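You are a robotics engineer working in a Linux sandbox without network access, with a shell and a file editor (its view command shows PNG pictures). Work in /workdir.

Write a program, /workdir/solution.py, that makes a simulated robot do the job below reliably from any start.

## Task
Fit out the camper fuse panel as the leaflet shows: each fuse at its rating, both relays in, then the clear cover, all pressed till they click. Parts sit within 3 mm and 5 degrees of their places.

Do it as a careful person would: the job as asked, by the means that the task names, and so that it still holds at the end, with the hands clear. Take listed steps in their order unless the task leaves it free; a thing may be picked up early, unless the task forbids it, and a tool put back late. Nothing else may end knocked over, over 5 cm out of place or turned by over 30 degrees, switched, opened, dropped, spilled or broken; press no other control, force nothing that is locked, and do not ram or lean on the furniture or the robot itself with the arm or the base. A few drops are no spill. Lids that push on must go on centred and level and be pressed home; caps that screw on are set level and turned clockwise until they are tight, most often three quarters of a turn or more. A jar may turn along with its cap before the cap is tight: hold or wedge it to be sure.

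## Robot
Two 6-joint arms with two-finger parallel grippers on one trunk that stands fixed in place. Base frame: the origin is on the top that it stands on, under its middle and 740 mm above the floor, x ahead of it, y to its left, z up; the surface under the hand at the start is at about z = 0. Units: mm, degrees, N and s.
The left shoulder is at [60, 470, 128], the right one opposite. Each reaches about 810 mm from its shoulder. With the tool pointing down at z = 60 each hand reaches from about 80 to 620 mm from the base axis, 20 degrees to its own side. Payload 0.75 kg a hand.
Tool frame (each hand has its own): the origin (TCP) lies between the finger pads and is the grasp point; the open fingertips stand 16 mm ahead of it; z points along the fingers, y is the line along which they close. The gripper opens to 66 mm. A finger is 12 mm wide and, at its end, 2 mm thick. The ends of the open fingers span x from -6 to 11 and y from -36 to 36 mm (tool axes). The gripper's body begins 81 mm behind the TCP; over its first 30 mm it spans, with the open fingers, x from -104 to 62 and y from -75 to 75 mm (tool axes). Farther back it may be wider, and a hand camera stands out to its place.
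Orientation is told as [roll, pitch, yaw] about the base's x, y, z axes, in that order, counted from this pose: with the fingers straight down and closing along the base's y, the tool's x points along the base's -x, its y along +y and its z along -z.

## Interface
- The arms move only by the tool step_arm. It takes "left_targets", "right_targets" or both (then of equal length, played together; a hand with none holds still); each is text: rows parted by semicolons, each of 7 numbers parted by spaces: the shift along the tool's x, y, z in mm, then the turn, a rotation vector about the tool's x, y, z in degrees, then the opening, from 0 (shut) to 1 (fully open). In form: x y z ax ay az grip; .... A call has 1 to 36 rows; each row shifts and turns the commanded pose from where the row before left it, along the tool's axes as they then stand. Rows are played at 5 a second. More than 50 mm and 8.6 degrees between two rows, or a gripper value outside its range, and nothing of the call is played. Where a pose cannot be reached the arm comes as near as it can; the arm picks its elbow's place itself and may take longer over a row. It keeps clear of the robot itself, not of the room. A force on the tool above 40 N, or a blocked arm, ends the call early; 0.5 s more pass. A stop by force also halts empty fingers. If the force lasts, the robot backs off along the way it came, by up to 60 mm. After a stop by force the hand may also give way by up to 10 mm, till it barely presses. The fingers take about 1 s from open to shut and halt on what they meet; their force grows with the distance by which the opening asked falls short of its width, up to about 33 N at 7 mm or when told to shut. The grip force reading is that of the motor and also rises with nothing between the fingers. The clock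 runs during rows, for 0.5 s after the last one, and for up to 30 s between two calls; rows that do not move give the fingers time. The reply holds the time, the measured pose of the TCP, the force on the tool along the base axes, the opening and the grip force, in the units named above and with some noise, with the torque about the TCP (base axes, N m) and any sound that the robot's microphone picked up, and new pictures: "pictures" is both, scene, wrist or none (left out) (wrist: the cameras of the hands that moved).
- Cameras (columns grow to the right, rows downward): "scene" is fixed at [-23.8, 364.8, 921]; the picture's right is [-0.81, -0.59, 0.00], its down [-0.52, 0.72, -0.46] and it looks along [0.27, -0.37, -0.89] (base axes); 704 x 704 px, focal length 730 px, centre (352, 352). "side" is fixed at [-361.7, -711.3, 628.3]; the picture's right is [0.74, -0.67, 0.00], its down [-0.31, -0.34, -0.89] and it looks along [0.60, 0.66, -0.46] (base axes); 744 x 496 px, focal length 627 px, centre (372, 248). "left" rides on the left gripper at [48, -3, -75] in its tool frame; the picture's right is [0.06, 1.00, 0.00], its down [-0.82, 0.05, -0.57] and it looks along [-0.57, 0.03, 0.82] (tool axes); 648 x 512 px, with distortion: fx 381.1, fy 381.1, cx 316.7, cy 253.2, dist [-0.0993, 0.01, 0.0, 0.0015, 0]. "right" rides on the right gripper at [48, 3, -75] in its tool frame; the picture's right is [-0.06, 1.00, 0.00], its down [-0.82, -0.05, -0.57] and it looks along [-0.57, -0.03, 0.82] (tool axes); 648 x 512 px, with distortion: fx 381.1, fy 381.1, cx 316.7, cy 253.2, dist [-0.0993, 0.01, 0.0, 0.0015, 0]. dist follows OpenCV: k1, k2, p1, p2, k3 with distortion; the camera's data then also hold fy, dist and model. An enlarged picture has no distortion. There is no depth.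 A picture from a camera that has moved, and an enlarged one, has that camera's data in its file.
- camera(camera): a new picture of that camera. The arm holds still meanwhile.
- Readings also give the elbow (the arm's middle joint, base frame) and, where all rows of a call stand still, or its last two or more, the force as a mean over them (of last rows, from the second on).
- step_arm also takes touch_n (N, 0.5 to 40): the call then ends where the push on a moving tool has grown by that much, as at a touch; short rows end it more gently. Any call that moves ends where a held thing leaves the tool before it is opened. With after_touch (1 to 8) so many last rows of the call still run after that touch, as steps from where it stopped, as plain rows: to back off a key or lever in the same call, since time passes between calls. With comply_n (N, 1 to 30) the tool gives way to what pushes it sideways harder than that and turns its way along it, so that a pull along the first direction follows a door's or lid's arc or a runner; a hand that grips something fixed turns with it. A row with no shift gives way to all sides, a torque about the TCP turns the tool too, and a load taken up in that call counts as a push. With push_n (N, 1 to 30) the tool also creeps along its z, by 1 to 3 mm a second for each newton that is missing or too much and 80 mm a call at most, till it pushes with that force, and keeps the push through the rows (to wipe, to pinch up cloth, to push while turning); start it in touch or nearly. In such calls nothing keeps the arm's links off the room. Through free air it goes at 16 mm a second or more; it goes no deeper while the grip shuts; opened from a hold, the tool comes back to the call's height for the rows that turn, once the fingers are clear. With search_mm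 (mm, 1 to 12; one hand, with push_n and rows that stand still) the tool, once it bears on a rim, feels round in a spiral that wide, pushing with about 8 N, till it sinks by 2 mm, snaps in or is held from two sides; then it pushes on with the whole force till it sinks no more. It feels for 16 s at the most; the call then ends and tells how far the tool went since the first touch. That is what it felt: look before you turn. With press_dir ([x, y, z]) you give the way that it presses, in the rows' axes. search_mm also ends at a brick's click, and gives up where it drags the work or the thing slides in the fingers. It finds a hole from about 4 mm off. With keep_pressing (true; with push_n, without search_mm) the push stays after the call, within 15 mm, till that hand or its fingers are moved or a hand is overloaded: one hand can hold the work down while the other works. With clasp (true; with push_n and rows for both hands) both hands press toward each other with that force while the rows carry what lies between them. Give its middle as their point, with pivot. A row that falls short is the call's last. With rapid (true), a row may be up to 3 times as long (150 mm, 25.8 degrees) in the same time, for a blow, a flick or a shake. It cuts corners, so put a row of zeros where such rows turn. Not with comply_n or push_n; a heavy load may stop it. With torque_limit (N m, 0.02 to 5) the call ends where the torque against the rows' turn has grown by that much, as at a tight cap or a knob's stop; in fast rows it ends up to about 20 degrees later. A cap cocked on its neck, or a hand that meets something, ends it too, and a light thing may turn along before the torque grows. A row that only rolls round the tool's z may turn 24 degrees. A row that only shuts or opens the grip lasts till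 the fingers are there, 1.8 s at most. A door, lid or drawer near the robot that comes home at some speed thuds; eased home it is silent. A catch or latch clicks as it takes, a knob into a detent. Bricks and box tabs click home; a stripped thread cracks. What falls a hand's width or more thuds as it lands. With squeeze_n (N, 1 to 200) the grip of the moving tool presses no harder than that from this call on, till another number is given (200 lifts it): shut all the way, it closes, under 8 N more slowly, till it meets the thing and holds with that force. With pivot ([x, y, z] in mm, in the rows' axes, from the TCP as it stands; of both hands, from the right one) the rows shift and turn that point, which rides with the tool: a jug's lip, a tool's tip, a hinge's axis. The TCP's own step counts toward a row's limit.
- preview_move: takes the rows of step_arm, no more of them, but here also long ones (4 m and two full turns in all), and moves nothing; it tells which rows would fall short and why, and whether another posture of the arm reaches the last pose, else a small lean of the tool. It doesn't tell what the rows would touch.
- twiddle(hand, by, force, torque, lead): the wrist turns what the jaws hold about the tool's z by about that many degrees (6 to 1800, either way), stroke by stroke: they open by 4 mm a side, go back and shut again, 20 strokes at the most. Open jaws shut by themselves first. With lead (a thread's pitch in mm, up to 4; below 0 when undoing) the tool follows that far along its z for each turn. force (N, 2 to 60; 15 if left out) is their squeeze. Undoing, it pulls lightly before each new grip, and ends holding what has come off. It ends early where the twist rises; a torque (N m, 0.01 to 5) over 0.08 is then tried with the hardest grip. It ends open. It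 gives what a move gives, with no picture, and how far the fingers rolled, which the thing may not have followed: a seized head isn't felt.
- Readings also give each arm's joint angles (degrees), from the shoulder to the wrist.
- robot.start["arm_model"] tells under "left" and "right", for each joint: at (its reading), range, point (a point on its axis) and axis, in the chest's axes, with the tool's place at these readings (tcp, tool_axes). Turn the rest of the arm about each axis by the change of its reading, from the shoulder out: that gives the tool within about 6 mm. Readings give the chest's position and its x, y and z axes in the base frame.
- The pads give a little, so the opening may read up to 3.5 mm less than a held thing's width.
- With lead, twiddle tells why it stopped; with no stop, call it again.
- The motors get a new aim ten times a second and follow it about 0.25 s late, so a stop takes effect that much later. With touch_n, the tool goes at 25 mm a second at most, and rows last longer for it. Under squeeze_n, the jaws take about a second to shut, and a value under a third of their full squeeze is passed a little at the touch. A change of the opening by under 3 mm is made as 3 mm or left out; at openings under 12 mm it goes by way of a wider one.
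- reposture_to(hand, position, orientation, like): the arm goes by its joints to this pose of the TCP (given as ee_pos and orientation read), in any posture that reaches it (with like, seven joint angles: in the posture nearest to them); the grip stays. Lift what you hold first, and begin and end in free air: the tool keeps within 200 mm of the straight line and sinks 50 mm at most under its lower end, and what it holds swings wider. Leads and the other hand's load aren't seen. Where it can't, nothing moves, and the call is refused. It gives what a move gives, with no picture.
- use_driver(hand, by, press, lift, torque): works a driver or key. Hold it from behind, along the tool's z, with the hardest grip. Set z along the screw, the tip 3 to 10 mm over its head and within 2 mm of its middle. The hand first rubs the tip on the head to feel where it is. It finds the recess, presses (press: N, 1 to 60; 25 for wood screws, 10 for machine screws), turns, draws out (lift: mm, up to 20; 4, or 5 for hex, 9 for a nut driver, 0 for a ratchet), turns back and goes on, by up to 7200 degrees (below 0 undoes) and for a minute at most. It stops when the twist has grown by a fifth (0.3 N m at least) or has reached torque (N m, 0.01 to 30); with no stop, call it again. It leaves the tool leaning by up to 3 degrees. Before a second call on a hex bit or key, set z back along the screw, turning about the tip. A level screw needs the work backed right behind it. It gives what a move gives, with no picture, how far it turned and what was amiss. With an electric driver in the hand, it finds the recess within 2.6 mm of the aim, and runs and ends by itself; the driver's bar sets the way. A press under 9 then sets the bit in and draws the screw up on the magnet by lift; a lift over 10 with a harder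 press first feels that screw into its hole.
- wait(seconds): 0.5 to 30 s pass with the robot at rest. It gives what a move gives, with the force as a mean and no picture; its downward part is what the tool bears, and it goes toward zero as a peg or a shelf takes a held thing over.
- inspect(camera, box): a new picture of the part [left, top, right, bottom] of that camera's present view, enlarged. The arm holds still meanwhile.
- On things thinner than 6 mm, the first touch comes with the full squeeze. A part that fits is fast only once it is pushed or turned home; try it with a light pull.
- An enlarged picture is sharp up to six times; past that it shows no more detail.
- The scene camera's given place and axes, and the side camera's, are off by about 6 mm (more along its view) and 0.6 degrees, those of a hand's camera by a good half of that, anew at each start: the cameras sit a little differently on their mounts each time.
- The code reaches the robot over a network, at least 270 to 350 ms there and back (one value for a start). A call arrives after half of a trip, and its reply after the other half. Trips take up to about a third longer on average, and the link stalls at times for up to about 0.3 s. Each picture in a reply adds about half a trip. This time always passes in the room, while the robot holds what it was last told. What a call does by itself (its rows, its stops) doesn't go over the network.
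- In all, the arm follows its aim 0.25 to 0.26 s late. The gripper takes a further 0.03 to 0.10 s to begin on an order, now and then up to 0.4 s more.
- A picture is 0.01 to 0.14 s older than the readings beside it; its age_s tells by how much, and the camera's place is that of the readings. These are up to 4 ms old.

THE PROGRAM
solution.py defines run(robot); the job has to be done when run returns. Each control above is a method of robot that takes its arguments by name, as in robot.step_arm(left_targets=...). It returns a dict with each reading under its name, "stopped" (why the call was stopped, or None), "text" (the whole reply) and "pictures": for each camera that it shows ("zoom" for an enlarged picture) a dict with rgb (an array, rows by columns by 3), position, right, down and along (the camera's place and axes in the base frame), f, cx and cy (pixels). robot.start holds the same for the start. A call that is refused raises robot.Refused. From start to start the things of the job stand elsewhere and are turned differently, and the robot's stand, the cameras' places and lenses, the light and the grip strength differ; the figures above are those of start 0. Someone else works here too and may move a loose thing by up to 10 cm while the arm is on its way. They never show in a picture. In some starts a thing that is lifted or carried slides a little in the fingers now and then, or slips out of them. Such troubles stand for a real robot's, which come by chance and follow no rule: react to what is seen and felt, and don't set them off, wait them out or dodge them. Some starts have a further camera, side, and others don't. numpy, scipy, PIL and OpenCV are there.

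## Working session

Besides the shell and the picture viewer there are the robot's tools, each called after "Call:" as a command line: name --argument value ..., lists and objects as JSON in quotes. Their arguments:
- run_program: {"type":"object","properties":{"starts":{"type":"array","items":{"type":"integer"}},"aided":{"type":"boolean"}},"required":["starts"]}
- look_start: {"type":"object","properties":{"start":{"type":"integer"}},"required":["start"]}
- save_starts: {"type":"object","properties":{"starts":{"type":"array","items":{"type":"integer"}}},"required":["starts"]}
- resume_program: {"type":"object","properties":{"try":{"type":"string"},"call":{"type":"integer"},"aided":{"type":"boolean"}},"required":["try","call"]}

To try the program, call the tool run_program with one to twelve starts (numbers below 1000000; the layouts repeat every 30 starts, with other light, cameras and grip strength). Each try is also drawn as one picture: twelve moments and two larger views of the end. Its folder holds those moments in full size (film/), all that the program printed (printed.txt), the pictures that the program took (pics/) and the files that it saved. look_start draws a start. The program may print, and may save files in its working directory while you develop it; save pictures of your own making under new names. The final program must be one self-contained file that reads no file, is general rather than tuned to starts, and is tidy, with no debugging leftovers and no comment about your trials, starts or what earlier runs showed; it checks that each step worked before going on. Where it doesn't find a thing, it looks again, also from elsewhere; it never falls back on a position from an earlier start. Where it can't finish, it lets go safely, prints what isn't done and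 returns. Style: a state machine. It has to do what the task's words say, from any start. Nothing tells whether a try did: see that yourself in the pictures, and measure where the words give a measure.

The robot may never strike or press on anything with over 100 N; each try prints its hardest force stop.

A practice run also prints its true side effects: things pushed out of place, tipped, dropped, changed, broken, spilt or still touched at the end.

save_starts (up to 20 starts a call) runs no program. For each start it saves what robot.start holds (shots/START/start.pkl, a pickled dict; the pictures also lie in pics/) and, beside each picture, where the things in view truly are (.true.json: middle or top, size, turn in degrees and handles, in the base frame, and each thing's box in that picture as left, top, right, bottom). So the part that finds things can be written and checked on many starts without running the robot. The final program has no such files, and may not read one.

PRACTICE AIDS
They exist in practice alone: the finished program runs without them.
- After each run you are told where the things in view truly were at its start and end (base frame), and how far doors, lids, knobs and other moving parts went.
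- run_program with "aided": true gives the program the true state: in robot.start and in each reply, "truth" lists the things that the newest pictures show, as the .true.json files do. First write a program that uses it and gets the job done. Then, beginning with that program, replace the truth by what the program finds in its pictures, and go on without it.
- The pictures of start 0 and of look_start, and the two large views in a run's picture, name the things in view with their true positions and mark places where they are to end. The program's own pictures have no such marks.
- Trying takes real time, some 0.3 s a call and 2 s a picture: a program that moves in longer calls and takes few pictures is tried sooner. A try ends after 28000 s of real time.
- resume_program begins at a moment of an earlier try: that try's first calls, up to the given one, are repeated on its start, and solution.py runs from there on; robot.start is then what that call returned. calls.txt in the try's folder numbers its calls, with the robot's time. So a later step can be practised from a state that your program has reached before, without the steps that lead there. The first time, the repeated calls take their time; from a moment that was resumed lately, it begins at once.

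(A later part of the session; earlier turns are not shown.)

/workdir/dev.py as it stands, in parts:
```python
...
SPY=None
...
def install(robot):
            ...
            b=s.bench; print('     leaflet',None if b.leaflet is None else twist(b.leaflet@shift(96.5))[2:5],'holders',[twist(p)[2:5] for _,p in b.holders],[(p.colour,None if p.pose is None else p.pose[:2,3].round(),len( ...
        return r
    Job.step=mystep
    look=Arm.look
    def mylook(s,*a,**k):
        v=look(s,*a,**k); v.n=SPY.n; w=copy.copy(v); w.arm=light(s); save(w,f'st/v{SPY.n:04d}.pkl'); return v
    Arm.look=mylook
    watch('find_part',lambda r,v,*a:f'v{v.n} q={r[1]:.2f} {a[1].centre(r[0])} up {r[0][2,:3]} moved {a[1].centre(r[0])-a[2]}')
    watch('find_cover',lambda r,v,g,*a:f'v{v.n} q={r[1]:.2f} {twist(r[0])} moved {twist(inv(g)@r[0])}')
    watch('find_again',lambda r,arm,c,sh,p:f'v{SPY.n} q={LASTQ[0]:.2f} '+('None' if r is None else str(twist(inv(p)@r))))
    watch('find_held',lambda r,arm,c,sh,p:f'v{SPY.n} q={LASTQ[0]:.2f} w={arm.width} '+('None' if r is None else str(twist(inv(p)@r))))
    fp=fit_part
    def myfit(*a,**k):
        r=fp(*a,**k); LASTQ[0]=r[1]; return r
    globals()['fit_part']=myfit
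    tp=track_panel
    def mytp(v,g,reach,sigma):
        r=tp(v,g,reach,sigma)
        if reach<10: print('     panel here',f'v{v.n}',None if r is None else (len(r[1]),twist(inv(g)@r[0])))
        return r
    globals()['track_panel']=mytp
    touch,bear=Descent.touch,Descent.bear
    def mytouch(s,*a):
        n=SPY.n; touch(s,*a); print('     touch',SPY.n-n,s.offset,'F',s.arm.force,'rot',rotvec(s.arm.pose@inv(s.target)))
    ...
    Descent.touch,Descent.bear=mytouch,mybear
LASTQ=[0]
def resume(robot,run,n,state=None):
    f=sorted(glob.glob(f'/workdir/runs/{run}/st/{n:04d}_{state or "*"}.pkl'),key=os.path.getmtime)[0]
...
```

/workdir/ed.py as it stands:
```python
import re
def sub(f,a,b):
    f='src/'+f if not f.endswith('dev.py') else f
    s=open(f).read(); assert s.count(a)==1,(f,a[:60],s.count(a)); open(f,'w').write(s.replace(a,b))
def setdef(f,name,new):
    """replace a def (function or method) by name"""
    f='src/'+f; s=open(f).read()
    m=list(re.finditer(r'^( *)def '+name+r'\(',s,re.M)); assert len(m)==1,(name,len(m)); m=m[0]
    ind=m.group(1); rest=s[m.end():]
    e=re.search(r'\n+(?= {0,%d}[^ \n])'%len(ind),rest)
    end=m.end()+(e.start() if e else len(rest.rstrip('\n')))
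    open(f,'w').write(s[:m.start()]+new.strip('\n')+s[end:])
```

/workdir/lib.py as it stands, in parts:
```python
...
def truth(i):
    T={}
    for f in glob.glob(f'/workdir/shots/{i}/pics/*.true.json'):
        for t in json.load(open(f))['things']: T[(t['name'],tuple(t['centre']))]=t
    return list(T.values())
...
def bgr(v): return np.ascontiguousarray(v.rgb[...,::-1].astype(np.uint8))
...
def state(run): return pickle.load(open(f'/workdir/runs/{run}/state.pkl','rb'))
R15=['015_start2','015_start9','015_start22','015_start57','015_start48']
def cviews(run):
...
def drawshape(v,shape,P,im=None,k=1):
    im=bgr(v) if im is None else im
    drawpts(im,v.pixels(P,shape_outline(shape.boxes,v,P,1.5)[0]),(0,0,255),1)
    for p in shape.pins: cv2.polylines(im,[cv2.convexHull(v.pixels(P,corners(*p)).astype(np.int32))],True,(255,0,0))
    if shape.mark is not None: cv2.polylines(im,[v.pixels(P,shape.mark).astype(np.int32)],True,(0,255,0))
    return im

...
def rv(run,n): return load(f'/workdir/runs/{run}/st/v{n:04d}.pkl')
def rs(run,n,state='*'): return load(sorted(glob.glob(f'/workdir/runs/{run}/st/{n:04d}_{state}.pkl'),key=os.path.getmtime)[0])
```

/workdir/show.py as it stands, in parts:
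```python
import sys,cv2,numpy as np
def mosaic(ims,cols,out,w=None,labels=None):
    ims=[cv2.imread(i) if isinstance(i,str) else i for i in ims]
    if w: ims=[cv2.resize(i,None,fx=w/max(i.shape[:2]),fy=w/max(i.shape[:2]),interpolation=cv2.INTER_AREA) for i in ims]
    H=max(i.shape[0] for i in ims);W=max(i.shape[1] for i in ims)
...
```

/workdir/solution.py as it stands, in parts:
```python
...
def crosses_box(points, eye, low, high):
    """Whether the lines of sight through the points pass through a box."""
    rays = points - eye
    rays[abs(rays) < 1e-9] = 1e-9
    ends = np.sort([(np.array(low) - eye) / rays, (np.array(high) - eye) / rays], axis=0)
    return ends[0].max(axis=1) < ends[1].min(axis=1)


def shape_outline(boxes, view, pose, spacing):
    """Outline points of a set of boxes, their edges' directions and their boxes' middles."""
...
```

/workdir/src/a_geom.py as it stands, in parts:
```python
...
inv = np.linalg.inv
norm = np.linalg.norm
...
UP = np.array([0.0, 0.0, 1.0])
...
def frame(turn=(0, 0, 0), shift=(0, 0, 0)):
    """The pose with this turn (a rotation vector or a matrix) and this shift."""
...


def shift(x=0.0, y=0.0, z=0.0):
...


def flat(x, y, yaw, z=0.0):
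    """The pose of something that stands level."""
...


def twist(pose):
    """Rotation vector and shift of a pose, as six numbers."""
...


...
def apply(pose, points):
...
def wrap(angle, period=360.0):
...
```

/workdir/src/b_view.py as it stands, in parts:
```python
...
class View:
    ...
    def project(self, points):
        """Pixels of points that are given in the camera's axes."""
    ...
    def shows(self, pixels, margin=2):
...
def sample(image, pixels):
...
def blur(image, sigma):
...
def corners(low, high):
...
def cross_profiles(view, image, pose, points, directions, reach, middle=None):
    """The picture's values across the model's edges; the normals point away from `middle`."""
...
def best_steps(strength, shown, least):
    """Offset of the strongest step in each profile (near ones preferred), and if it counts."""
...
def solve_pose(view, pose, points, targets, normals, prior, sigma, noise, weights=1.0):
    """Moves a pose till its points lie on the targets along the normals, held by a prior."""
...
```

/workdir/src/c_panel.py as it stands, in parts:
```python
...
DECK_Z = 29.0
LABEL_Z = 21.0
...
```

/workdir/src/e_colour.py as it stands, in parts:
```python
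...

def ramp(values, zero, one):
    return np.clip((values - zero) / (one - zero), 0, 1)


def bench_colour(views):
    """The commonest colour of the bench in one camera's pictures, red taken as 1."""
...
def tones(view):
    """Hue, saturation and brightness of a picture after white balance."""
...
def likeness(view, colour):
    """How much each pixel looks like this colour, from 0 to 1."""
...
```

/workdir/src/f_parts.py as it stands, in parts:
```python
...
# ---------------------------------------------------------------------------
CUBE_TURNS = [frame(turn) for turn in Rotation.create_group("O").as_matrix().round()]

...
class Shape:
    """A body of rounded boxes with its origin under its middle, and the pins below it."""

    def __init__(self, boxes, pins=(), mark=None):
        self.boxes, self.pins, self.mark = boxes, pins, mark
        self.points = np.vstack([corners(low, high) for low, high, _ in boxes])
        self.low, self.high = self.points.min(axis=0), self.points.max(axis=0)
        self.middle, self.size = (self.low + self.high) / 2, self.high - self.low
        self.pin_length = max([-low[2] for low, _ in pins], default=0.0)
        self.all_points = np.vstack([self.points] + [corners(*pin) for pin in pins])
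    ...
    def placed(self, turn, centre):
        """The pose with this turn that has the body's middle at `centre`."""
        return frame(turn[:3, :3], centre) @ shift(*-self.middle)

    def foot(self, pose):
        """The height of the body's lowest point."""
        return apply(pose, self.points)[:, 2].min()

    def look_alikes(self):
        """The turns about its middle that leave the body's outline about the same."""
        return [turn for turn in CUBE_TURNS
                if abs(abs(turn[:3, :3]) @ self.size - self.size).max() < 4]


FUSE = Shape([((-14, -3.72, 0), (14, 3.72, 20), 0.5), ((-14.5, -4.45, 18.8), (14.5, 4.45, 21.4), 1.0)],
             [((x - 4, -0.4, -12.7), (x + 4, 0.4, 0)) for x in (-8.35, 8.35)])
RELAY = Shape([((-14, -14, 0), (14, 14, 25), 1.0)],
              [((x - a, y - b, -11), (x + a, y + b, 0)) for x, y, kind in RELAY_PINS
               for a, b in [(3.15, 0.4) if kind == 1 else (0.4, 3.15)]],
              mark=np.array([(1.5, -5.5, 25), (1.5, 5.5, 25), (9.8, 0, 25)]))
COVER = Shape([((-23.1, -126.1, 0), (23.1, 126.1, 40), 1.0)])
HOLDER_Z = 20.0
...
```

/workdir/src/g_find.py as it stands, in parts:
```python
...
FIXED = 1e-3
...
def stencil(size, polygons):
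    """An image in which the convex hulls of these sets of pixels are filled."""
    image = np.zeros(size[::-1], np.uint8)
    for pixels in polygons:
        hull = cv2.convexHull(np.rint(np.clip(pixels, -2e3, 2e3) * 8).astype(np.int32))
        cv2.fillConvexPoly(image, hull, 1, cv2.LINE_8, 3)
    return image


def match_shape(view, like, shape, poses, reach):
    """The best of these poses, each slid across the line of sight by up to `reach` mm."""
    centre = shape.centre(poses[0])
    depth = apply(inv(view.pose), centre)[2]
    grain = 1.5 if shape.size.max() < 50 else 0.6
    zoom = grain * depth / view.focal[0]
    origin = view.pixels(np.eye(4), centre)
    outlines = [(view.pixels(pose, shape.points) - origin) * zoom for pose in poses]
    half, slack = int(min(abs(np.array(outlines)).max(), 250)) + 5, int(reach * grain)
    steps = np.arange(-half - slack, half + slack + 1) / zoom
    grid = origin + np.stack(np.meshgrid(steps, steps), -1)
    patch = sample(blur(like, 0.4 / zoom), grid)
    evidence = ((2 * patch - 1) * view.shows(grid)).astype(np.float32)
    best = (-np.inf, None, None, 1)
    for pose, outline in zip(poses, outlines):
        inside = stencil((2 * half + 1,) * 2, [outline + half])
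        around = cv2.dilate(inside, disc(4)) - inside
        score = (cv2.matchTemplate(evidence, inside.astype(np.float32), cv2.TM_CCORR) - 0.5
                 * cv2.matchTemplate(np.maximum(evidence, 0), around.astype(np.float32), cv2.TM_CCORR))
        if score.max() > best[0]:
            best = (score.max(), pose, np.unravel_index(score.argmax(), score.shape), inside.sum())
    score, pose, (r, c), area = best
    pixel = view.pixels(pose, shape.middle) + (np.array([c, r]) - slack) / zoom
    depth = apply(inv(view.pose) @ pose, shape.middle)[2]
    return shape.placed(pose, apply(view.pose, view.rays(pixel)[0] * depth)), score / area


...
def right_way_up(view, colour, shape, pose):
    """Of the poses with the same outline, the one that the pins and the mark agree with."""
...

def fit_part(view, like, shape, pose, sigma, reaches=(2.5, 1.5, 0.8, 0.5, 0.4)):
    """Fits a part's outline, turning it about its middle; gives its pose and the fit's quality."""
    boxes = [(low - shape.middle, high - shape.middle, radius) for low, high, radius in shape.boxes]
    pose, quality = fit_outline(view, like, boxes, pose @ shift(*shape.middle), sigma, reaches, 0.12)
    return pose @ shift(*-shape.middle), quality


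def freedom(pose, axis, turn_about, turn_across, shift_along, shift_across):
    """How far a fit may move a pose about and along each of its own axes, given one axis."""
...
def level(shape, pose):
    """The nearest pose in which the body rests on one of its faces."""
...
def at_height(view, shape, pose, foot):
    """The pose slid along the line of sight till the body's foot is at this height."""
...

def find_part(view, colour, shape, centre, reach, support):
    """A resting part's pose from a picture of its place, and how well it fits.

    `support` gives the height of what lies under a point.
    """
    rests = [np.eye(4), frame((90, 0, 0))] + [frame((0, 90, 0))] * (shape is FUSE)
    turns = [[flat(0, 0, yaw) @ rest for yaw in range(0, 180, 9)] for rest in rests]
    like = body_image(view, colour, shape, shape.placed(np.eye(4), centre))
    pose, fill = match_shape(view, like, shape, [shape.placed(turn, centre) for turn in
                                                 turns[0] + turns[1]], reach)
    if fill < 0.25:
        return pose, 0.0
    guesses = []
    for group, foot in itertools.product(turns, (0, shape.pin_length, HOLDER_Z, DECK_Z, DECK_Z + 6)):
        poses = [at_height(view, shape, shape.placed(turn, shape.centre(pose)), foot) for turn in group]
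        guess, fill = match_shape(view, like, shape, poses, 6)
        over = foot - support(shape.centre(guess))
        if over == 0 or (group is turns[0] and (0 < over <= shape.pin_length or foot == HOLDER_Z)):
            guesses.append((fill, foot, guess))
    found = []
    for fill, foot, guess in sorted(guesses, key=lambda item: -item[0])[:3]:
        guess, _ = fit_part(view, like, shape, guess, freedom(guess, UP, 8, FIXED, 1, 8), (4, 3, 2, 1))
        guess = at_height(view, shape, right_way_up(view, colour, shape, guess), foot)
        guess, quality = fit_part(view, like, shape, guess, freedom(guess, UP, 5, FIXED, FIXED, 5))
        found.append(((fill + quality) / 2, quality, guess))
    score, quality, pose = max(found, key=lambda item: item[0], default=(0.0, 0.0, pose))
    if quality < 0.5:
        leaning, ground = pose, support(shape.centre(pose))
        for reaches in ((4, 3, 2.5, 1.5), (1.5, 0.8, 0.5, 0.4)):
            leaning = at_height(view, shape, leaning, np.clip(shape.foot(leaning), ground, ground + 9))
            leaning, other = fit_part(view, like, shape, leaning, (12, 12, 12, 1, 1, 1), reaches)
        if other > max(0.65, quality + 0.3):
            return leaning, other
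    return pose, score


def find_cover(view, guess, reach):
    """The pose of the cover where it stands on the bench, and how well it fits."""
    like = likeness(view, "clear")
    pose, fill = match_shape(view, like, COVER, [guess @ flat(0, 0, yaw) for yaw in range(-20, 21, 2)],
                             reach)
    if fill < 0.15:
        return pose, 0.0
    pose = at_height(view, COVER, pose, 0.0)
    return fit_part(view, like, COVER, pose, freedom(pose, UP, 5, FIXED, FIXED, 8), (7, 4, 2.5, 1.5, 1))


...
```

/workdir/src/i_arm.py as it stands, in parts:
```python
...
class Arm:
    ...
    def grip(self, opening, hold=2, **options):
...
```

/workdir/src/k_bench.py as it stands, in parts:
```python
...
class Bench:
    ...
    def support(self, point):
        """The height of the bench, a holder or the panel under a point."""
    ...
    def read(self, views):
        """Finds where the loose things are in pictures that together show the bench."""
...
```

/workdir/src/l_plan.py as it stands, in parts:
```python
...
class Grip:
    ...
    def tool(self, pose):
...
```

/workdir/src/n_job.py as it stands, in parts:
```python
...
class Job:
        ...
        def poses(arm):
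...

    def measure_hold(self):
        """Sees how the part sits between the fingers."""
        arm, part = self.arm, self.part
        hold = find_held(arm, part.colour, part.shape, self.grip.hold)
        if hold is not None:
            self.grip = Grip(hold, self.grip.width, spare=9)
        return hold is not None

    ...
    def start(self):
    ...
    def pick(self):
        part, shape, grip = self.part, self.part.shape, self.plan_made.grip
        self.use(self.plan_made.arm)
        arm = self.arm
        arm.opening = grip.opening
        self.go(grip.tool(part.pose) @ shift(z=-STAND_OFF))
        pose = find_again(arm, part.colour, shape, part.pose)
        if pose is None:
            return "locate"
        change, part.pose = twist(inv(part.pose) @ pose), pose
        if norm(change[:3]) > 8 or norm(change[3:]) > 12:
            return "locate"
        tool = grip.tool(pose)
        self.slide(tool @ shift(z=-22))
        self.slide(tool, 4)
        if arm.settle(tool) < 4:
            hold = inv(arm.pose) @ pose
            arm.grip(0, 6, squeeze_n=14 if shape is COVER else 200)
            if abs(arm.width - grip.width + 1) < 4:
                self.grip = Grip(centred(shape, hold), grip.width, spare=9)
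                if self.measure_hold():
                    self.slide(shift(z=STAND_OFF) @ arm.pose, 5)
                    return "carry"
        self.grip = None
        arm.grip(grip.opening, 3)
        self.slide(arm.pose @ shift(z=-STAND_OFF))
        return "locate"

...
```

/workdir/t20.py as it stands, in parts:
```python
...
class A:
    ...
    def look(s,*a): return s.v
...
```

View /workdir/v/a.png

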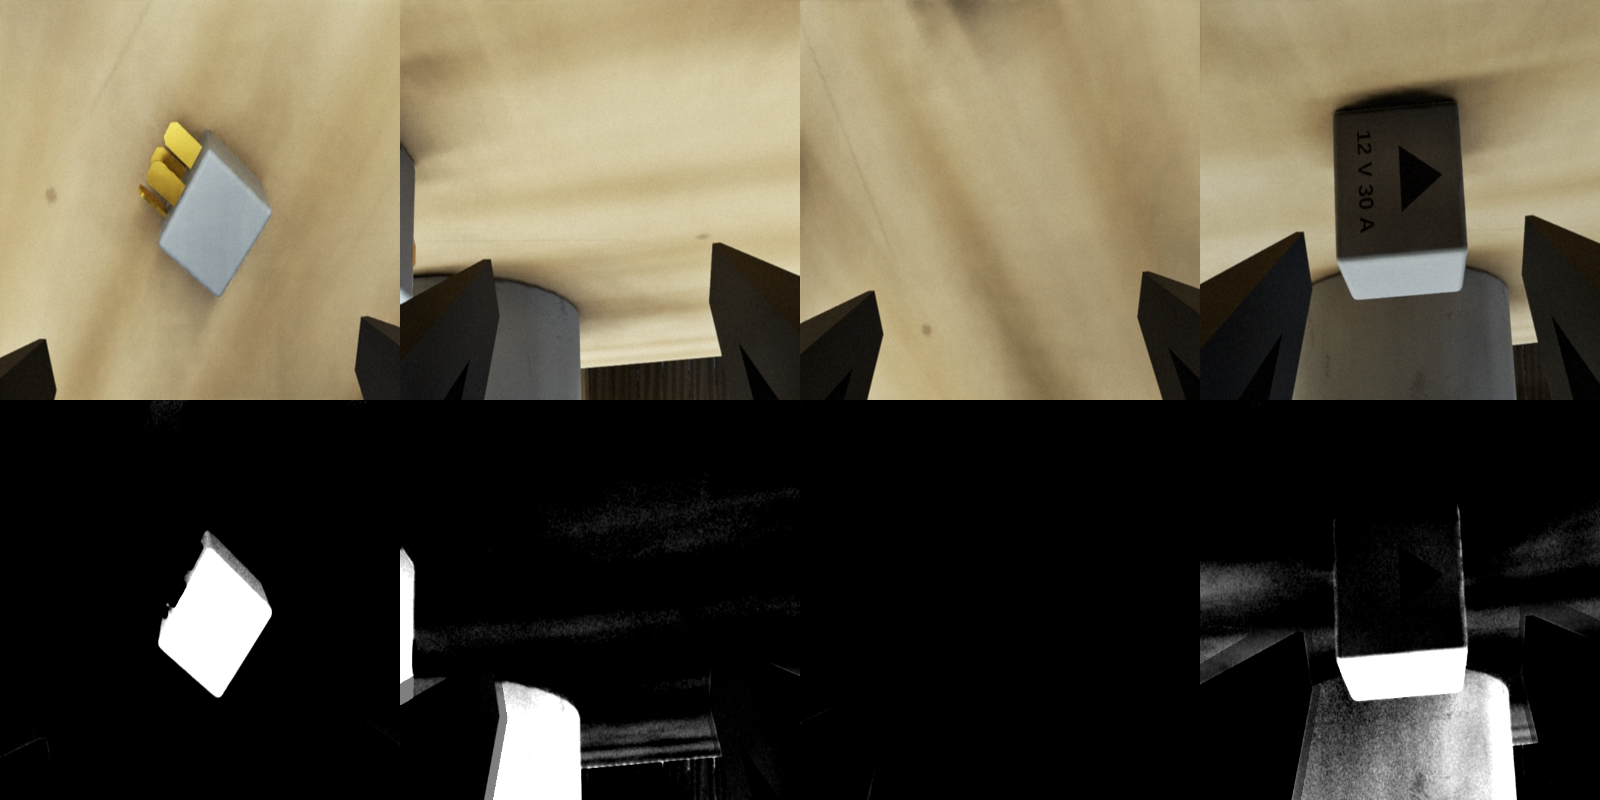

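```bash
cd /workdir; cp -r src src_bak1; cat > src/d_shape.py <<'E'

# ---------------------------------------------------------------------------
# Parts as sets of rounded boxes, and fitting them to pictures
# ---------------------------------------------------------------------------
CUBE_TURNS = [frame(turn) for turn in Rotation.create_group("O").as_matrix().round()]


def surface_points(low, high, spacing):
    axes = [np.linspace(a, b, int((b - a) / spacing) + 2) for a, b in zip(low, high)]
    points = np.array(list(itertools.product(*axes)))
    return points[((points == low) | (points == high)).any(axis=1)]


def box_edges(low, high, radius, eye, spacing, creases):
    """Points on a rounded box's outline as seen from `eye`, and their edges' directions.

    With `creases`, the edges between two faces in view count too.
    """
    low, high = np.add(low, radius), np.subtract(high, radius)
    points, directions = [], []
    for axis in range(3):
        i, j = (axis + 1) % 3, (axis + 2) % 3
        for si, sj in itertools.product((-1, 1), repeat=2):
            corner, outward = np.zeros((2, 3))
            corner[i], corner[j] = (low, high)[si > 0][i], (low, high)[sj > 0][j]
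            outward[i], outward[j] = si, sj
            faces = ((eye - corner) * outward > 0).sum()
            if faces == 1:
                across = np.cross(np.eye(3)[axis], eye - corner)
                outward = across * np.sign(across @ outward)
            elif not (faces and creases):
                continue
            count = max(1, int((high[axis] - low[axis]) / spacing))
            steps = low[axis] + (high[axis] - low[axis]) * (np.arange(count) + 0.5) / count
            points.append(corner + radius * outward / norm(outward) + np.outer(steps, np.eye(3)[axis]))
            directions.append(np.tile(np.eye(3)[axis], (count, 1)))
    return np.vstack(points), np.vstack(directions)


def crosses_box(points, eye, low, high):
    """Whether the lines of sight through the points pass through a box."""
    rays = points - eye
    rays[abs(rays) < 1e-9] = 1e-9
    ends = np.sort([(np.array(low) - eye) / rays, (np.array(high) - eye) / rays], axis=0)
    return ends[0].max(axis=1) < ends[1].min(axis=1)


class Shape:
    """A body of rounded boxes with its origin under its middle, and the pins below it."""

    def __init__(self, boxes, pins=(), mark=None):
        self.boxes, self.pins, self.mark = boxes, pins, mark
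        self.points = np.vstack([corners(low, high) for low, high, _ in boxes])
        self.low, self.high = self.points.min(axis=0), self.points.max(axis=0)
        self.middle, self.size = (self.low + self.high) / 2, self.high - self.low
        self.pin_length = max([-low[2] for low, _ in pins], default=0.0)
        self.all_points = np.vstack([self.points] + [corners(*pin) for pin in pins])
        self.travel = self.pin_length or DECK_Z - LABEL_Z
        self.hull = np.vstack([self.all_points, surface_points(self.low, self.high, 30)])
        self.twins = [np.eye(4)] if mark is not None else [np.eye(4), flat(0, 0, 180)]

    def centre(self, pose):
        return apply(pose, self.middle)

    def placed(self, turn, centre):
        """The pose with this turn that has the body's middle at `centre`."""
        return frame(turn[:3, :3], centre) @ shift(*-self.middle)

    def foot(self, pose):
        """The height of the body's lowest point."""
        return apply(pose, self.points)[:, 2].min()

    def look_alikes(self):
        """The turns about its middle that leave the body's outline about the same."""
        return [turn for turn in CUBE_TURNS
                if abs(abs(turn[:3, :3]) @ self.size - self.size).max() < 4]

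    def edges(self, view, pose, spacing, creases=False):
        """Points on the edges in view, the edges' directions, and their boxes' middles."""
        eye = (inv(pose) @ view.pose)[:3, 3]
        found = []
        for box in self.boxes:
            points, directions = box_edges(*box, eye, spacing, creases)
            free = np.ones(len(points), bool)
            for other in self.boxes:
                if other is not box:
                    free &= ~crosses_box(points, eye, other[0], other[1])
            middle = np.tile(np.add(box[0], box[1]) / 2, (len(points), 1))
            found.append(np.hstack([points, directions, middle])[free])
        return np.split(np.vstack(found), 3, axis=1)


def stencil(size, polygons):
    """An image in which the convex hulls of these sets of pixels are filled."""
    image = np.zeros(size[::-1], np.uint8)
    for pixels in polygons:
        hull = cv2.convexHull(np.rint(np.clip(pixels, -2e3, 2e3) * 8).astype(np.int32))
        cv2.fillConvexPoly(image, hull, 1, cv2.LINE_8, 3)
    return image


def disc(radius):
    return cv2.getStructuringElement(cv2.MORPH_ELLIPSE, (2 * int(radius) + 1,) * 2)


def ramp(values, zero, one):
    return np.clip((values - zero) / (one - zero), 0, 1)


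class Finder:
    """Finds a shape in an image that is made from a view. Reaches are in mm."""

    creases = False

    def __init__(self, view, image, shape):
        self.view, self.image, self.shape = view, image, shape

    def match(self, poses, reach):
        """The best of these poses, each slid across the line of sight, and its score up to 1."""
        view, shape = self.view, self.shape
        centre = shape.centre(poses[0])
        grain = 1.5 if shape.size.max() < 50 else 0.6
        zoom = grain * apply(inv(view.pose), centre)[2] / view.focal[0]
        origin = view.pixels(np.eye(4), centre)
        extent = max(abs(view.pixels(pose, shape.points) - origin).max() for pose in poses)
        half, slack = int(min(extent * zoom, 250)) + 5, int(reach * grain)
        steps = np.arange(-half - slack, half + slack + 1) / zoom
        grid = origin + np.stack(np.meshgrid(steps, steps), -1)
        evidence = self.evidence(sample(blur(self.image, 0.4 / zoom), grid), view.shows(grid))
        best = (-np.inf, None, None, 1)
        for pose in poses:
            scores, full = self.scores(evidence, pose, 2 * half + 1, lambda points: (
                view.pixels(pose, points) - origin) * zoom + half)
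            if scores.max() > best[0]:
                best = (scores.max(), pose, np.unravel_index(scores.argmax(), scores.shape), full)
        score, pose, (r, c), full = best
        pixel = view.pixels(pose, shape.middle) + (np.array([c, r]) - slack) / zoom
        depth = apply(inv(view.pose) @ pose, shape.middle)[2]
        return shape.placed(pose, apply(view.pose, view.rays(pixel)[0] * depth)), score / full

    def fit(self, pose, sigma, reaches=(2.5, 1.5, 0.8, 0.5, 0.4)):
        """Fits a pose, turning it about the middle; also gives the share of the edges found."""
        view, shape = self.view, self.shape
        prior = pose = pose @ shift(*shape.middle)
        back = shift(*-shape.middle)
        pixels_per_mm = view.focal[0] / norm((inv(view.pose) @ pose)[:3, 3])
        for reach in reaches:
            reach = max(3, int(reach * pixels_per_mm))
            points, directions, middles = shape.edges(view, pose @ back, 1.0, self.creases)
            pixels, normals, values, shown = cross_profiles(view, self.image, pose @ back, points,
                                                            directions, reach, middles)
            offsets, good = best_steps(self.strength(values[:, :-2] - values[:, 2:]), shown, 0.12)
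            if good.sum() < 12:
                return prior @ back, 0.0
            pose, error, _ = solve_pose(view, pose, points[good] - shape.middle,
                                        (pixels + offsets[:, None] * normals)[good], normals[good],
                                        prior, sigma, 0.12 * reach)
        close = abs(error) < max(1.0, 0.2 * pixels_per_mm)
        return pose @ back, close.sum() / max(shown[:, reach].sum(), 0.5 * len(points))


class AreaFinder(Finder):
    """For an image in which the shape is light and all else is dark."""

    def strength(self, steps):
        return steps

    def evidence(self, patch, shown):
        return ((2 * patch - 1) * shown).astype(np.float32)

    def scores(self, evidence, pose, size, project):
        inside = stencil((size, size), [project(self.shape.points)])
        around = cv2.dilate(inside, disc(4)) - inside
        filled = cv2.matchTemplate(evidence, inside.astype(np.float32), cv2.TM_CCORR)
        spilt = cv2.matchTemplate(np.maximum(evidence, 0), around.astype(np.float32), cv2.TM_CCORR)
        return filled - 0.5 * spilt, inside.sum()


class EdgeFinder(Finder):
    """For a shape whose faces may be lighter or darker than what lies beside them."""

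    creases = True
    HEADINGS = np.arange(12) * np.pi / 12

    def __init__(self, view, shape, pose):
        softness = max(0.8, 0.2 * view.focal[0] / norm(shape.centre(pose) - view.pose[:3, 3]))
        self.gain = np.hypot(softness, 1.2)
        super().__init__(view, self.gain * np.log(blur(view.rgb, softness) + 12), shape)

    def strength(self, steps):
        return norm(steps, axis=2)

    def evidence(self, patch, shown):
        """For each heading, how clearly an edge runs that way."""
        down, right = np.gradient(blur(patch, 0.7) / self.gain, axis=(0, 1))
        slopes = np.array([norm(down * np.cos(a) - right * np.sin(a), axis=2) for a in self.HEADINGS])
        return np.sqrt(ramp(slopes - np.roll(slopes, 6, axis=0), 0.01, 0.12)) * shown

    def scores(self, evidence, pose, size, project):
        points, directions, _ = self.shape.edges(self.view, pose, self.shape.size.max() / 16, True)
        pixels = project(points)
        x, y = (project(points + directions) - pixels).T
        headings = np.rint(np.arctan2(y, x) / self.HEADINGS[1]).astype(int) % 12
        span = evidence.shape[1] - size + 1
        places = np.clip(np.rint(pixels), 0, size - 1).astype(int)
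        return sum(evidence[h, r:r + span, c:c + span] for h, (c, r) in zip(headings, places)), len(points)
E
python - <<'E'
from ed import *
import re
sub('e_colour.py','''def ramp(values, zero, one):
    return np.clip((values - zero) / (one - zero), 0, 1)


''','')
s=open('src/f_parts.py').read()
a=s.index('CUBE_TURNS'); b=s.index('FUSE = Shape')
open('src/f_parts.py','w').write(s[:a]+s[b:])
s=open('src/g_find.py').read()
for name in('disc','stencil','match_shape','fit_part'):
    m=re.search(r'^def '+name+r'\(.*?\n\n\n',s,re.S|re.M); s=s[:m.start()]+s[m.end():]
open('src/g_find.py','w').write(s)
E
sed -n '/^def body_image/,$p' src/g_find.py | head -20; cat t15.py | head -40
```

```text
def body_image(view, colour, shape, pose):
    """The likeness to a part's colour, less its faint glow on other things, lettering filled in."""
    like = likeness(view, colour)
    if shape is FUSE and (like > 0.9).any():
        _, saturation, value = tones(view)
        chroma = saturation * value
        usual = np.percentile(chroma[like > 0.9], 80)
        like *= ramp(chroma, 0.18 * usual, 0.5 * usual)
    pixels_per_mm = view.focal[0] / norm(shape.centre(pose) - view.pose[:3, 3])
    return cv2.morphologyEx(like, cv2.MORPH_CLOSE, disc(1 + 1.2 * pixels_per_mm))


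def right_way_up(view, colour, shape, pose):
    """Of the poses with the same outline, the one that the pins and the mark agree with."""
    value = tones(view)[2]
    body = stencil(view.size, [view.pixels(pose, shape.points)])
    if shape is RELAY:
        glare = np.percentile(value[body > 0], 70)
        metal = np.maximum(likeness(view, "yellow"), ramp(value, glare + 25, glare + 45)
                           * (1 - likeness(view, "wood")))
from lib import *
ims=[]
for r in R15:
    V=cviews(r); T=state(r)[1]['T']; pan=state(r)[1]['panel']; print(r)
    def tr(n): return [(t['centre'],t['yaw']) for t in T if n in t['name']]
    vs=[v for v in V if v.tag in('high','cal')]
    s,L=spot_area(bench_map([v for v in vs if v.tag=='high'],'white',0),np.array([0,-215]),np.array([30,215]),range(-30,31,3)); print(' leaf',round(s,2),(L@shift(96.5))[:2,3],yaw_of(L)-90,tr('leaflet'))
    for tag in('relayz',):
      for v,t in zip([v for v in V if v.tag==tag],tr('cube')):
        t0=time.time(); P,q=find_part(v,'grey',RELAY,np.array(t[0])+[6,-8,0],25,lambda p:20*(t[0][2]>20)); c=apply(P,[0,0,7])
        print(' ',tag,round(q,2),c-t[0],'up',P[2,:3],round(wrap(np.degrees(np.arctan2(P[1,2],P[0,2]))-t[1],90),1))
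    for v,n in zip([v for v in V if v.tag=='fuse'],('yellow','green')):
      for n in (n,'orange') if n=='green' else (n,'blue'):
        t=tr(n)[0]; P,q=find_part(v,n,FUSE,np.array(t[0])+[6,-8,6],25,lambda p:20); c=apply(P,[0,0,4.4])
        print(' ',n,round(q,2),c-t[0],'up',P[2,:3],round(wrap(yaw_of(P)-t[1]-90,180),1))
    for v in [v for v in V if v.tag=='cover']:
        t=tr('cover')[0]; P0=flat(t[0][0]+6,t[0][1]-6,t[1]+90+3); like=likeness(v,'clear')
        P,f=match_shape(v,like,COVER,[P0@flat(0,0,y) for y in range(-10,11,2)],30); P=at_height(v,COVER,P,0)
        P,q=fit_part(v,like,COVER,P,freedom(P,UP,5,.05,.1,8),(6,4,2.5,1.5,1)); print('  cover',round(f,2),round(q,2),P[:3,3]-t[0]+[0,0,20],round(wrap(yaw_of(P)-t[1]-90,180),1)); ims.append(drawshape(v,COVER,P))
mosaic(ims,4,'v/a.png',480)
```

```bash
cd /workdir; python - <<'E'
from ed import *
setdef('g_find.py','body_image','''
def colour_finder(view, colour, shape, pose):
    """Goes by a part's colour, less its faint glow on other things, lettering filled in."""
    like = likeness(view, colour)
    if shape is FUSE and (like > 0.9).any():
        _, saturation, value = tones(view)
        chroma = saturation * value
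        usual = np.percentile(chroma[like > 0.9], 80)
        like *= ramp(chroma, 0.18 * usual, 0.5 * usual)
    pixels_per_mm = view.focal[0] / norm(shape.centre(pose) - view.pose[:3, 3])
    like = cv2.morphologyEx(like, cv2.MORPH_CLOSE, disc(1 + 1.2 * pixels_per_mm))
    return AreaFinder(view, like, shape)


def close_finder(view, colour, shape, pose):
    return EdgeFinder(view, shape, pose) if shape is RELAY else colour_finder(view, colour, shape, pose)
''')
setdef('g_find.py','find_part','''
def find_part(view, colour, shape, centre, reach, support):
    """A resting part's pose from a picture of its place, and how well it fits.

    `support` gives the height of what lies under a point.
    """
    rests = [np.eye(4), frame((90, 0, 0))] + [frame((0, 90, 0))] * (shape is FUSE)
    turns = [[flat(0, 0, yaw) @ rest for yaw in range(0, 180, 6)] for rest in rests]
    pose = shape.placed(np.eye(4), centre)
    pose, fill = colour_finder(view, colour, shape, pose).match(
        [shape.placed(turn, centre) for turn in turns[0][::2] + turns[1][::2]], reach)
    if fill < 0.1:
        return pose, 0.0
    finder = close_finder(view, colour, shape, pose)
    guesses = []
    for group, foot in itertools.product(turns, (0, shape.pin_length, HOLDER_Z, DECK_Z, DECK_Z + 6)):
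        poses = [at_height(view, shape, shape.placed(turn, shape.centre(pose)), foot) for turn in group]
        guess, fill = finder.match(poses, 10)
        ground = support(shape.centre(guess))
        if foot == ground or (group is turns[0] and (0 < foot - ground <= shape.pin_length
                                                     or (foot, ground) == (HOLDER_Z, 0))):
            guesses.append((fill, foot, guess))
    found = []
    for fill, foot, guess in sorted(guesses, key=lambda item: -item[0])[:3]:
        guess, _ = finder.fit(guess, freedom(guess, UP, 8, FIXED, 1, 8), (3, 2, 1))
        guess = at_height(view, shape, right_way_up(view, colour, shape, guess), foot)
        guess, quality = finder.fit(guess, freedom(guess, UP, 5, FIXED, FIXED, 5))
        found.append(((fill + quality) / 2, quality, guess))
    score, quality, pose = max(found, key=lambda item: item[0], default=(0.0, 0.0, pose))
    if quality < 0.5:
        leaning, ground = pose, support(shape.centre(pose))
        for reaches in ((4, 3, 2.5, 1.5), (1.5, 0.8, 0.5, 0.4)):
            leaning = at_height(view, shape, leaning, np.clip(shape.foot(leaning), ground, ground + 9))
            leaning, other = finder.fit(leaning, (12, 12, 12, 1, 1, 1), reaches)
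        if other > max(0.65, quality + 0.3):
            return leaning, other
    return pose, score
''')
setdef('g_find.py','find_cover','''
def find_cover(view, guess, reach):
    """The pose of the cover where it stands on the bench, and how well it fits."""
    finder = AreaFinder(view, likeness(view, "clear"), COVER)
    pose, fill = finder.match([guess @ flat(0, 0, yaw) for yaw in range(-20, 21, 2)], reach)
    if fill < 0.15:
        return pose, 0.0
    pose = at_height(view, COVER, pose, 0.0)
    return finder.fit(pose, freedom(pose, UP, 5, FIXED, FIXED, 8), (7, 4, 2.5, 1.5, 1))
''')
setdef('g_find.py','find_again','''
def find_again(view, colour, shape, pose):
    """A part's pose from the hand that is about to take it; None if it isn't there."""
    if shape is COVER:
        pose, quality = find_cover(view, pose, 12)
        return pose if quality > 0.35 else None
    finder = close_finder(view, colour, shape, pose)
    poses = [shape.placed(flat(0, 0, yaw) @ pose, shape.centre(pose)) for yaw in (0, -5, 5, -10, 10)]
    pose, fill = finder.match(poses, 12)
    pose, quality = finder.fit(pose, freedom(pose, UP, 4, FIXED, 2, 4))
    return pose if fill + quality > 0.8 else None
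''')
setdef('g_find.py','find_held','''
def find_held(view, colour, shape, hold):
    """A held part's pose in the tool's axes, from where it was before; None if it isn't seen."""
    if shape is COVER:
        return hold
    view.hidden[:] = 0
    pose, closing = view.tool @ hold, view.tool[:3, 1]
    finder = close_finder(view, colour, shape, pose)
    sigma = freedom(pose, closing, 6, 1, 0.7, 4)
    best, quality = finder.fit(pose, sigma)
    if quality < 0.75:
        poses = [shape.placed(frame(angle * closing) @ pose, shape.centre(pose) + near * view.pose[:3, 2])
                 for near in (0, -5, 5, 10) for angle in (0, -8, 8, -16, 16, -26, 26, -38, 38)]
        other, better = finder.fit(finder.match(poses, 12)[0], sigma, (4, 3, 2.5, 1.5, 0.8, 0.5, 0.4))
        if better > quality + 0.1:
            best, quality = other, better
    return inv(view.tool) @ best if quality > 0.35 else None
''')
sub('n_job.py','''        hold = find_held(arm, part.colour, part.shape, self.grip.hold)''','''        view = self.look_at(arm.pose @ self.grip.hold)
        hold = find_held(view, part.colour, part.shape, self.grip.hold)''')
sub('n_job.py','''    def measure_hold(self):''','''    def look_at(self, pose):
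        """A close picture of the part, which is believed to have this pose."""
        shape = self.part.shape
        return self.arm.look() if shape is COVER else self.arm.look(shape.centre(pose), 35)

    def measure_hold(self):''')
sub('n_job.py','find_again(arm, part.colour','find_again(self.look_at(part.pose), part.colour')
sub('dev.py',"lambda r,arm,c,sh,p:f'v{SPY.n} q={LASTQ[0]:.2f} '","lambda r,v,c,sh,p:f'v{SPY.n} q={LASTQ[0]:.2f} fill={LASTQ[1]:.2f} '")
sub('dev.py',"lambda r,arm,c,sh,p:f'v{SPY.n} q={LASTQ[0]:.2f} w={arm.width} '","lambda r,v,c,sh,p:f'v{SPY.n} q={LASTQ[0]:.2f} w={v.width} '")
sub('dev.py',"""    fp=fit_part
    def myfit(*a,**k):
        r=fp(*a,**k); LASTQ[0]=r[1]; return r
    globals()['fit_part']=myfit
""","")
sub('dev.py',"LASTQ=[0]\n","""LASTQ=[0,0]
_fp,_mt=Finder.fit,Finder.match
def _myfit(*a,**k):
    r=_fp(*a,**k); LASTQ[0]=r[1]; return r
def _mymatch(*a,**k):
    r=_mt(*a,**k); LASTQ[1]=r[1]; return r
Finder.fit,Finder.match=_myfit,_mymatch
""")
s=open('lib.py').read().replace("shape_outline(shape.boxes,v,P,1.5)[0]","shape.edges(v,P,1.5,shape is RELAY)[0]"); open('lib.py','w').write(s)
E
cat > t22.py <<'E'
from lib import *
ims=[]
job,_=rs('017_start2',644,'pick'); P0=job.part.pose
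for n in (607,613,615,617,621,623,644,650,654,662):
    v=rv('017_start2',n); c=v.ground([v.size/2],18)[0]; t0=time.time()
    P,q=find_part(v,'grey',RELAY,c,28,job.bench.support); print(n,round(q,2),RELAY.centre(P),P[2,:3],P[:3,2],round(time.time()-t0,1)); ims.append(drawshape(v,RELAY,P))
for n in (611,648,652,656,660):
    v=rv('017_start2',n); P=find_again(v,'grey',RELAY,P0 if n>611 else rs('017_start2',607,'pick')[0].part.pose); print(n,np.array(LASTQ),None if P is None else twist(inv(P0)@P)); ims.append(bgr(v) if P is None else drawshape(v,RELAY,P))
mosaic(ims,5,'v/a.png',380)
for r in R15:
    V=cviews(r); T=state(r)[1]['T']
    def tr(n): return [(t['centre'],t['yaw']) for t in T if n in t['name']]
    for v,t in zip([v for v in V if v.tag=='relayz'],tr('cube')):
        t0=time.time(); P,q=find_part(v,'grey',RELAY,np.array(t[0])+[6,-8,0],25,lambda p:20*(t[0][2]>20)); c=apply(P,[0,0,7])
        print(r,round(q,2),c-t[0],'up',P[2,:3],round(wrap(np.degrees(np.arctan2(P[1,2],P[0,2]))-t[1],90),1))
E
python t22.py
```

```text
607 0.6 [ 99.21 -77.66  14.  ] [ 0. -1.  0.] [ 0.99 -0.15  0.  ] 0.6
613 0.0 [ 62.58 -83.7   33.48] [0. 1. 0.] [0.21 0.98 0.  ] 0.0
615 0.41 [336.11 -94.32  41.5 ] [0. 0. 1.] [-0. -0.  1.] 0.6
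617 0.31 [ 340.5  -132.48   49.  ] [-1.  0.  0.] [ 1.   -0.01  0.  ] 0.6
621 0.31 [330.51 -98.54  41.5 ] [ 0. -0.  1.] [0. 0. 1.] 0.6
623 0.0 [207.53 193.6   39.32] [0. 1. 0.] [ 0.99 -0.1   0.  ] 0.1
644 0.79 [120.25 -22.07  14.  ] [-0. -1.  0.] [ 0.99 -0.15  0.  ] 0.6
650 0.68 [120.26 -23.49  14.  ] [ 0. -1. -0.] [ 0.99 -0.16 -0.  ] 0.7
654 0.69 [119.05 -23.28  11.13] [-0.01 -1.   -0.02] [ 0.99 -0.15 -0.02] 0.7
662 0.67 [120.18 -23.36  14.  ] [ 0. -1. -0.] [ 0.99 -0.17 -0.  ] 0.7
611 [0.29 0.4 ] None
648 [0.84 0.93] [-0.    0.02  0.    1.15  0.84 -1.53]
652 [0.74 0.91] [-0.    0.23 -0.    1.11  0.81 -1.8 ]
656 [0.64 0.91] [-0.    0.28  0.    1.04  0.69 -1.51]
660 [0.62 0.9 ] [-0.    0.29  0.    1.    0.51 -1.42]
015_start2 0.73 [-4.44  1.3  -0.  ] up [ 0. -1.  0.] -3.0
015_start2 0.86 [-6.06  0.86 -2.19] up [-0.01 -1.    0.01] -3.0
015_start9 0.69 [-1.97  0.14 -0.  ] up [-0. -1.  0.] -1.7
015_start9 0.67 [-0.56  0.88 -0.  ] up [ 0. -1.  0.] -2.4
015_start22 0.88 [-3.83  1.31 -0.  ] up [ 0. -1. -0.] -2.4
015_start22 0.78 [-3.41  2.66 -0.  ] up [0. 0. 1.] 0.4
015_start57 0.94 [ 2.83  1.98 -0.  ] up [-0. -1. -0.] -1.5
015_start57 0.56 [ 5.39  2.99 -0.  ] up [-1.  0.  0.] -1.7
015_start48 0.88 [-2.46  0.25 -1.74] up [-0.01 -1.    0.02] -1.9
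015_start48 0.63 [-3.01  0.76 -0.  ] up [ 0. -1. -0.] -2.7
```

View /workdir/v/a.png

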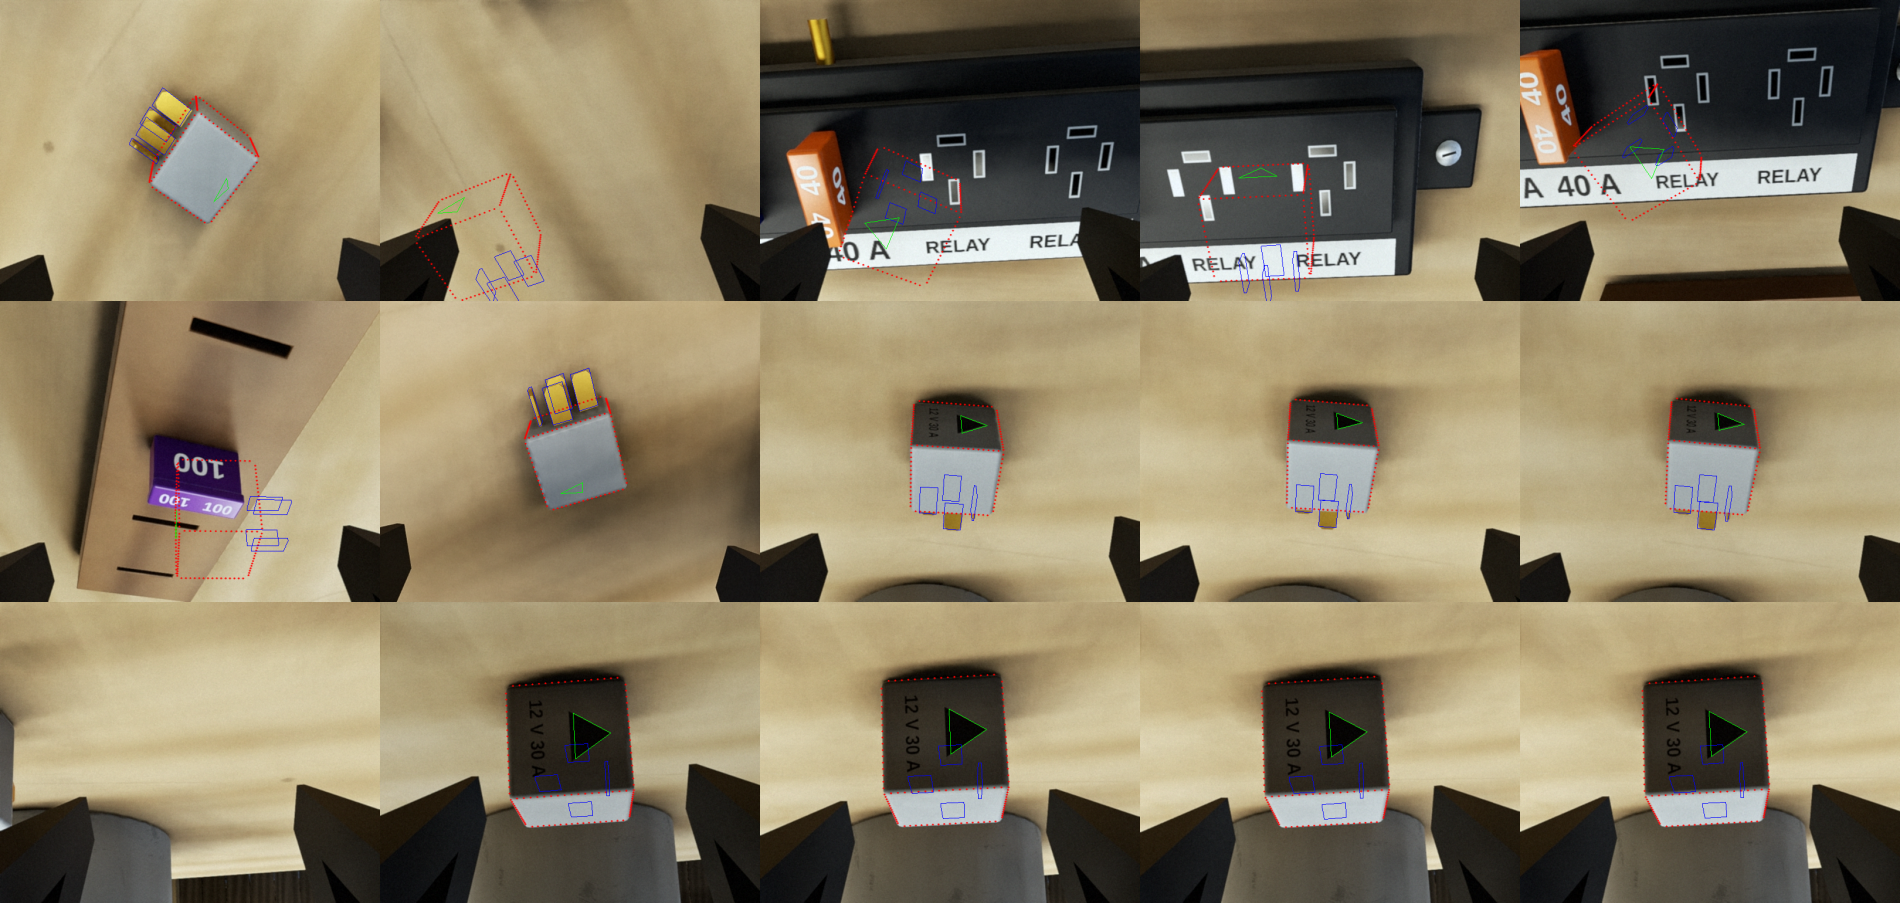

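```bash
cd /workdir; cat > t23.py <<'E'
from lib import *
print([t for t in truth(2) if 'cube' in t['name'] or 'cover' in t['name'] or 'green' in t['name']])
job,_=rs('017_start2',644,'pick'); P0=job.part.pose
D=[]
for n in (607,644,650,654,662,648,652,660):
    v=rv('017_start2',n); c=v.ground([v.size/2],18)[0]
    P=find_part(v,'grey',RELAY,c,28,job.bench.support)[0] if n not in(648,652,660) else find_again(v,'grey',RELAY,P0)
    D.append((v,level(RELAY,P)))
for r in R15:
    V=cviews(r); T=state(r)[1]['T']
    def tr(n): return [(t['centre'],t['yaw']) for t in T if n in t['name']]
    for v,t in zip([v for v in V if v.tag=='relayz'],tr('cube')):
        P,q=find_part(v,'grey',RELAY,np.array(t[0])+[6,-8,0],25,lambda p:20*(t[0][2]>20)); D.append((v,level(RELAY,P)))
for w,h,rad in((14,25,1),(14,25,1.5),(14,25,2),(14,24.5,1.5),(14,25.5,1.5),(14,25,.6)):
    S=Shape([((-w,-w,0),(w,w,h),rad)]); Q=[];Z=[]
    for v,P in D:
        F=EdgeFinder(v,S,P); R,q=F.fit(P,freedom(P,UP,5,.2,5,5)); Q.append(q); Z.append(S.foot(R))
    print(w,h,rad,'q %.3f'%np.mean(Q),np.round(Z,1))
E
python t23.py
```

```text
[{'name': 'green blade fuse', 'centre': [189.0, 106.0, 24.0], 'size': [8.0, 29.0, 34.0], 'yaw': -109.0, 'tilt': 0, 'foot_top_z': [7.0, 42.0]}, {'name': 'cube relay', 'centre': [98.0, -79.0, 14.0], 'size': [28.0, 28.0, 36.0], 'yaw': 173.0, 'tilt': 90, 'foot_top_z': [0.0, 28.0]}, {'name': 'cube relay', 'centre': [178.0, -279.0, 14.0], 'size': [28.0, 28.0, 36.0], 'yaw': 57.0, 'tilt': 90, 'foot_top_z': [0.0, 28.0]}, {'name': 'clear fuse cover', 'centre': [364.0, -304.0, 20.0], 'size': [253.0, 47.0, 40.0], 'yaw': 11.0, 'tilt': 0, 'foot_top_z': [0.0, 40.0]}]
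14 25 1 q 0.831 [-2.4 -0.2 -2.8 -3.9 -3.9 -1.4 -1.3 -1.3 -2.  -2.5 -1.7 -1.3 -1.2 19.2 -0.6 -2.2 -1.9 -2.7]
14 25 1.5 q 0.840 [-0.9  0.8 -3.8 -4.3 -4.  -1.  -0.8 -0.8 -1.3 -1.2 -0.4 -0.3 -0.7 20.1 -0.1 -0.8 -0.9 -1.3]
14 25 2 q 0.808 [ 0.7  2.5 -3.2 -3.7 -3.3 -1.  -0.3 -0.3 -0.9  0.1  0.9  0.3 -0.2 21.   0.4  0.6 -0.3 -0.1]
14 24.5 1.5 q 0.779 [ 0.3  1.3 -3.8 -4.4 -4.  -0.8 -0.7 -0.6 -0.7  0.5  0.  -0.8 -0.7 20.7  0.   0.8 -1.  -0.8]
14 25.5 1.5 q 0.804 [-2.6 -0.8 -1.8 -2.3 -2.2 -1.1 -1.  -1.  -3.4 -3.3 -2.6 -1.5 -2.7 19.6 -1.6 -3.4 -2.2 -3.2]
14 25 0.6 q 0.811 [-3.7 -0.9 -2.8 -3.3 -3.1 -1.7 -1.6 -1.6 -2.3 -3.7 -2.9 -2.3 -1.6 18.4 -1.  -3.4 -2.9 -3.7]
```

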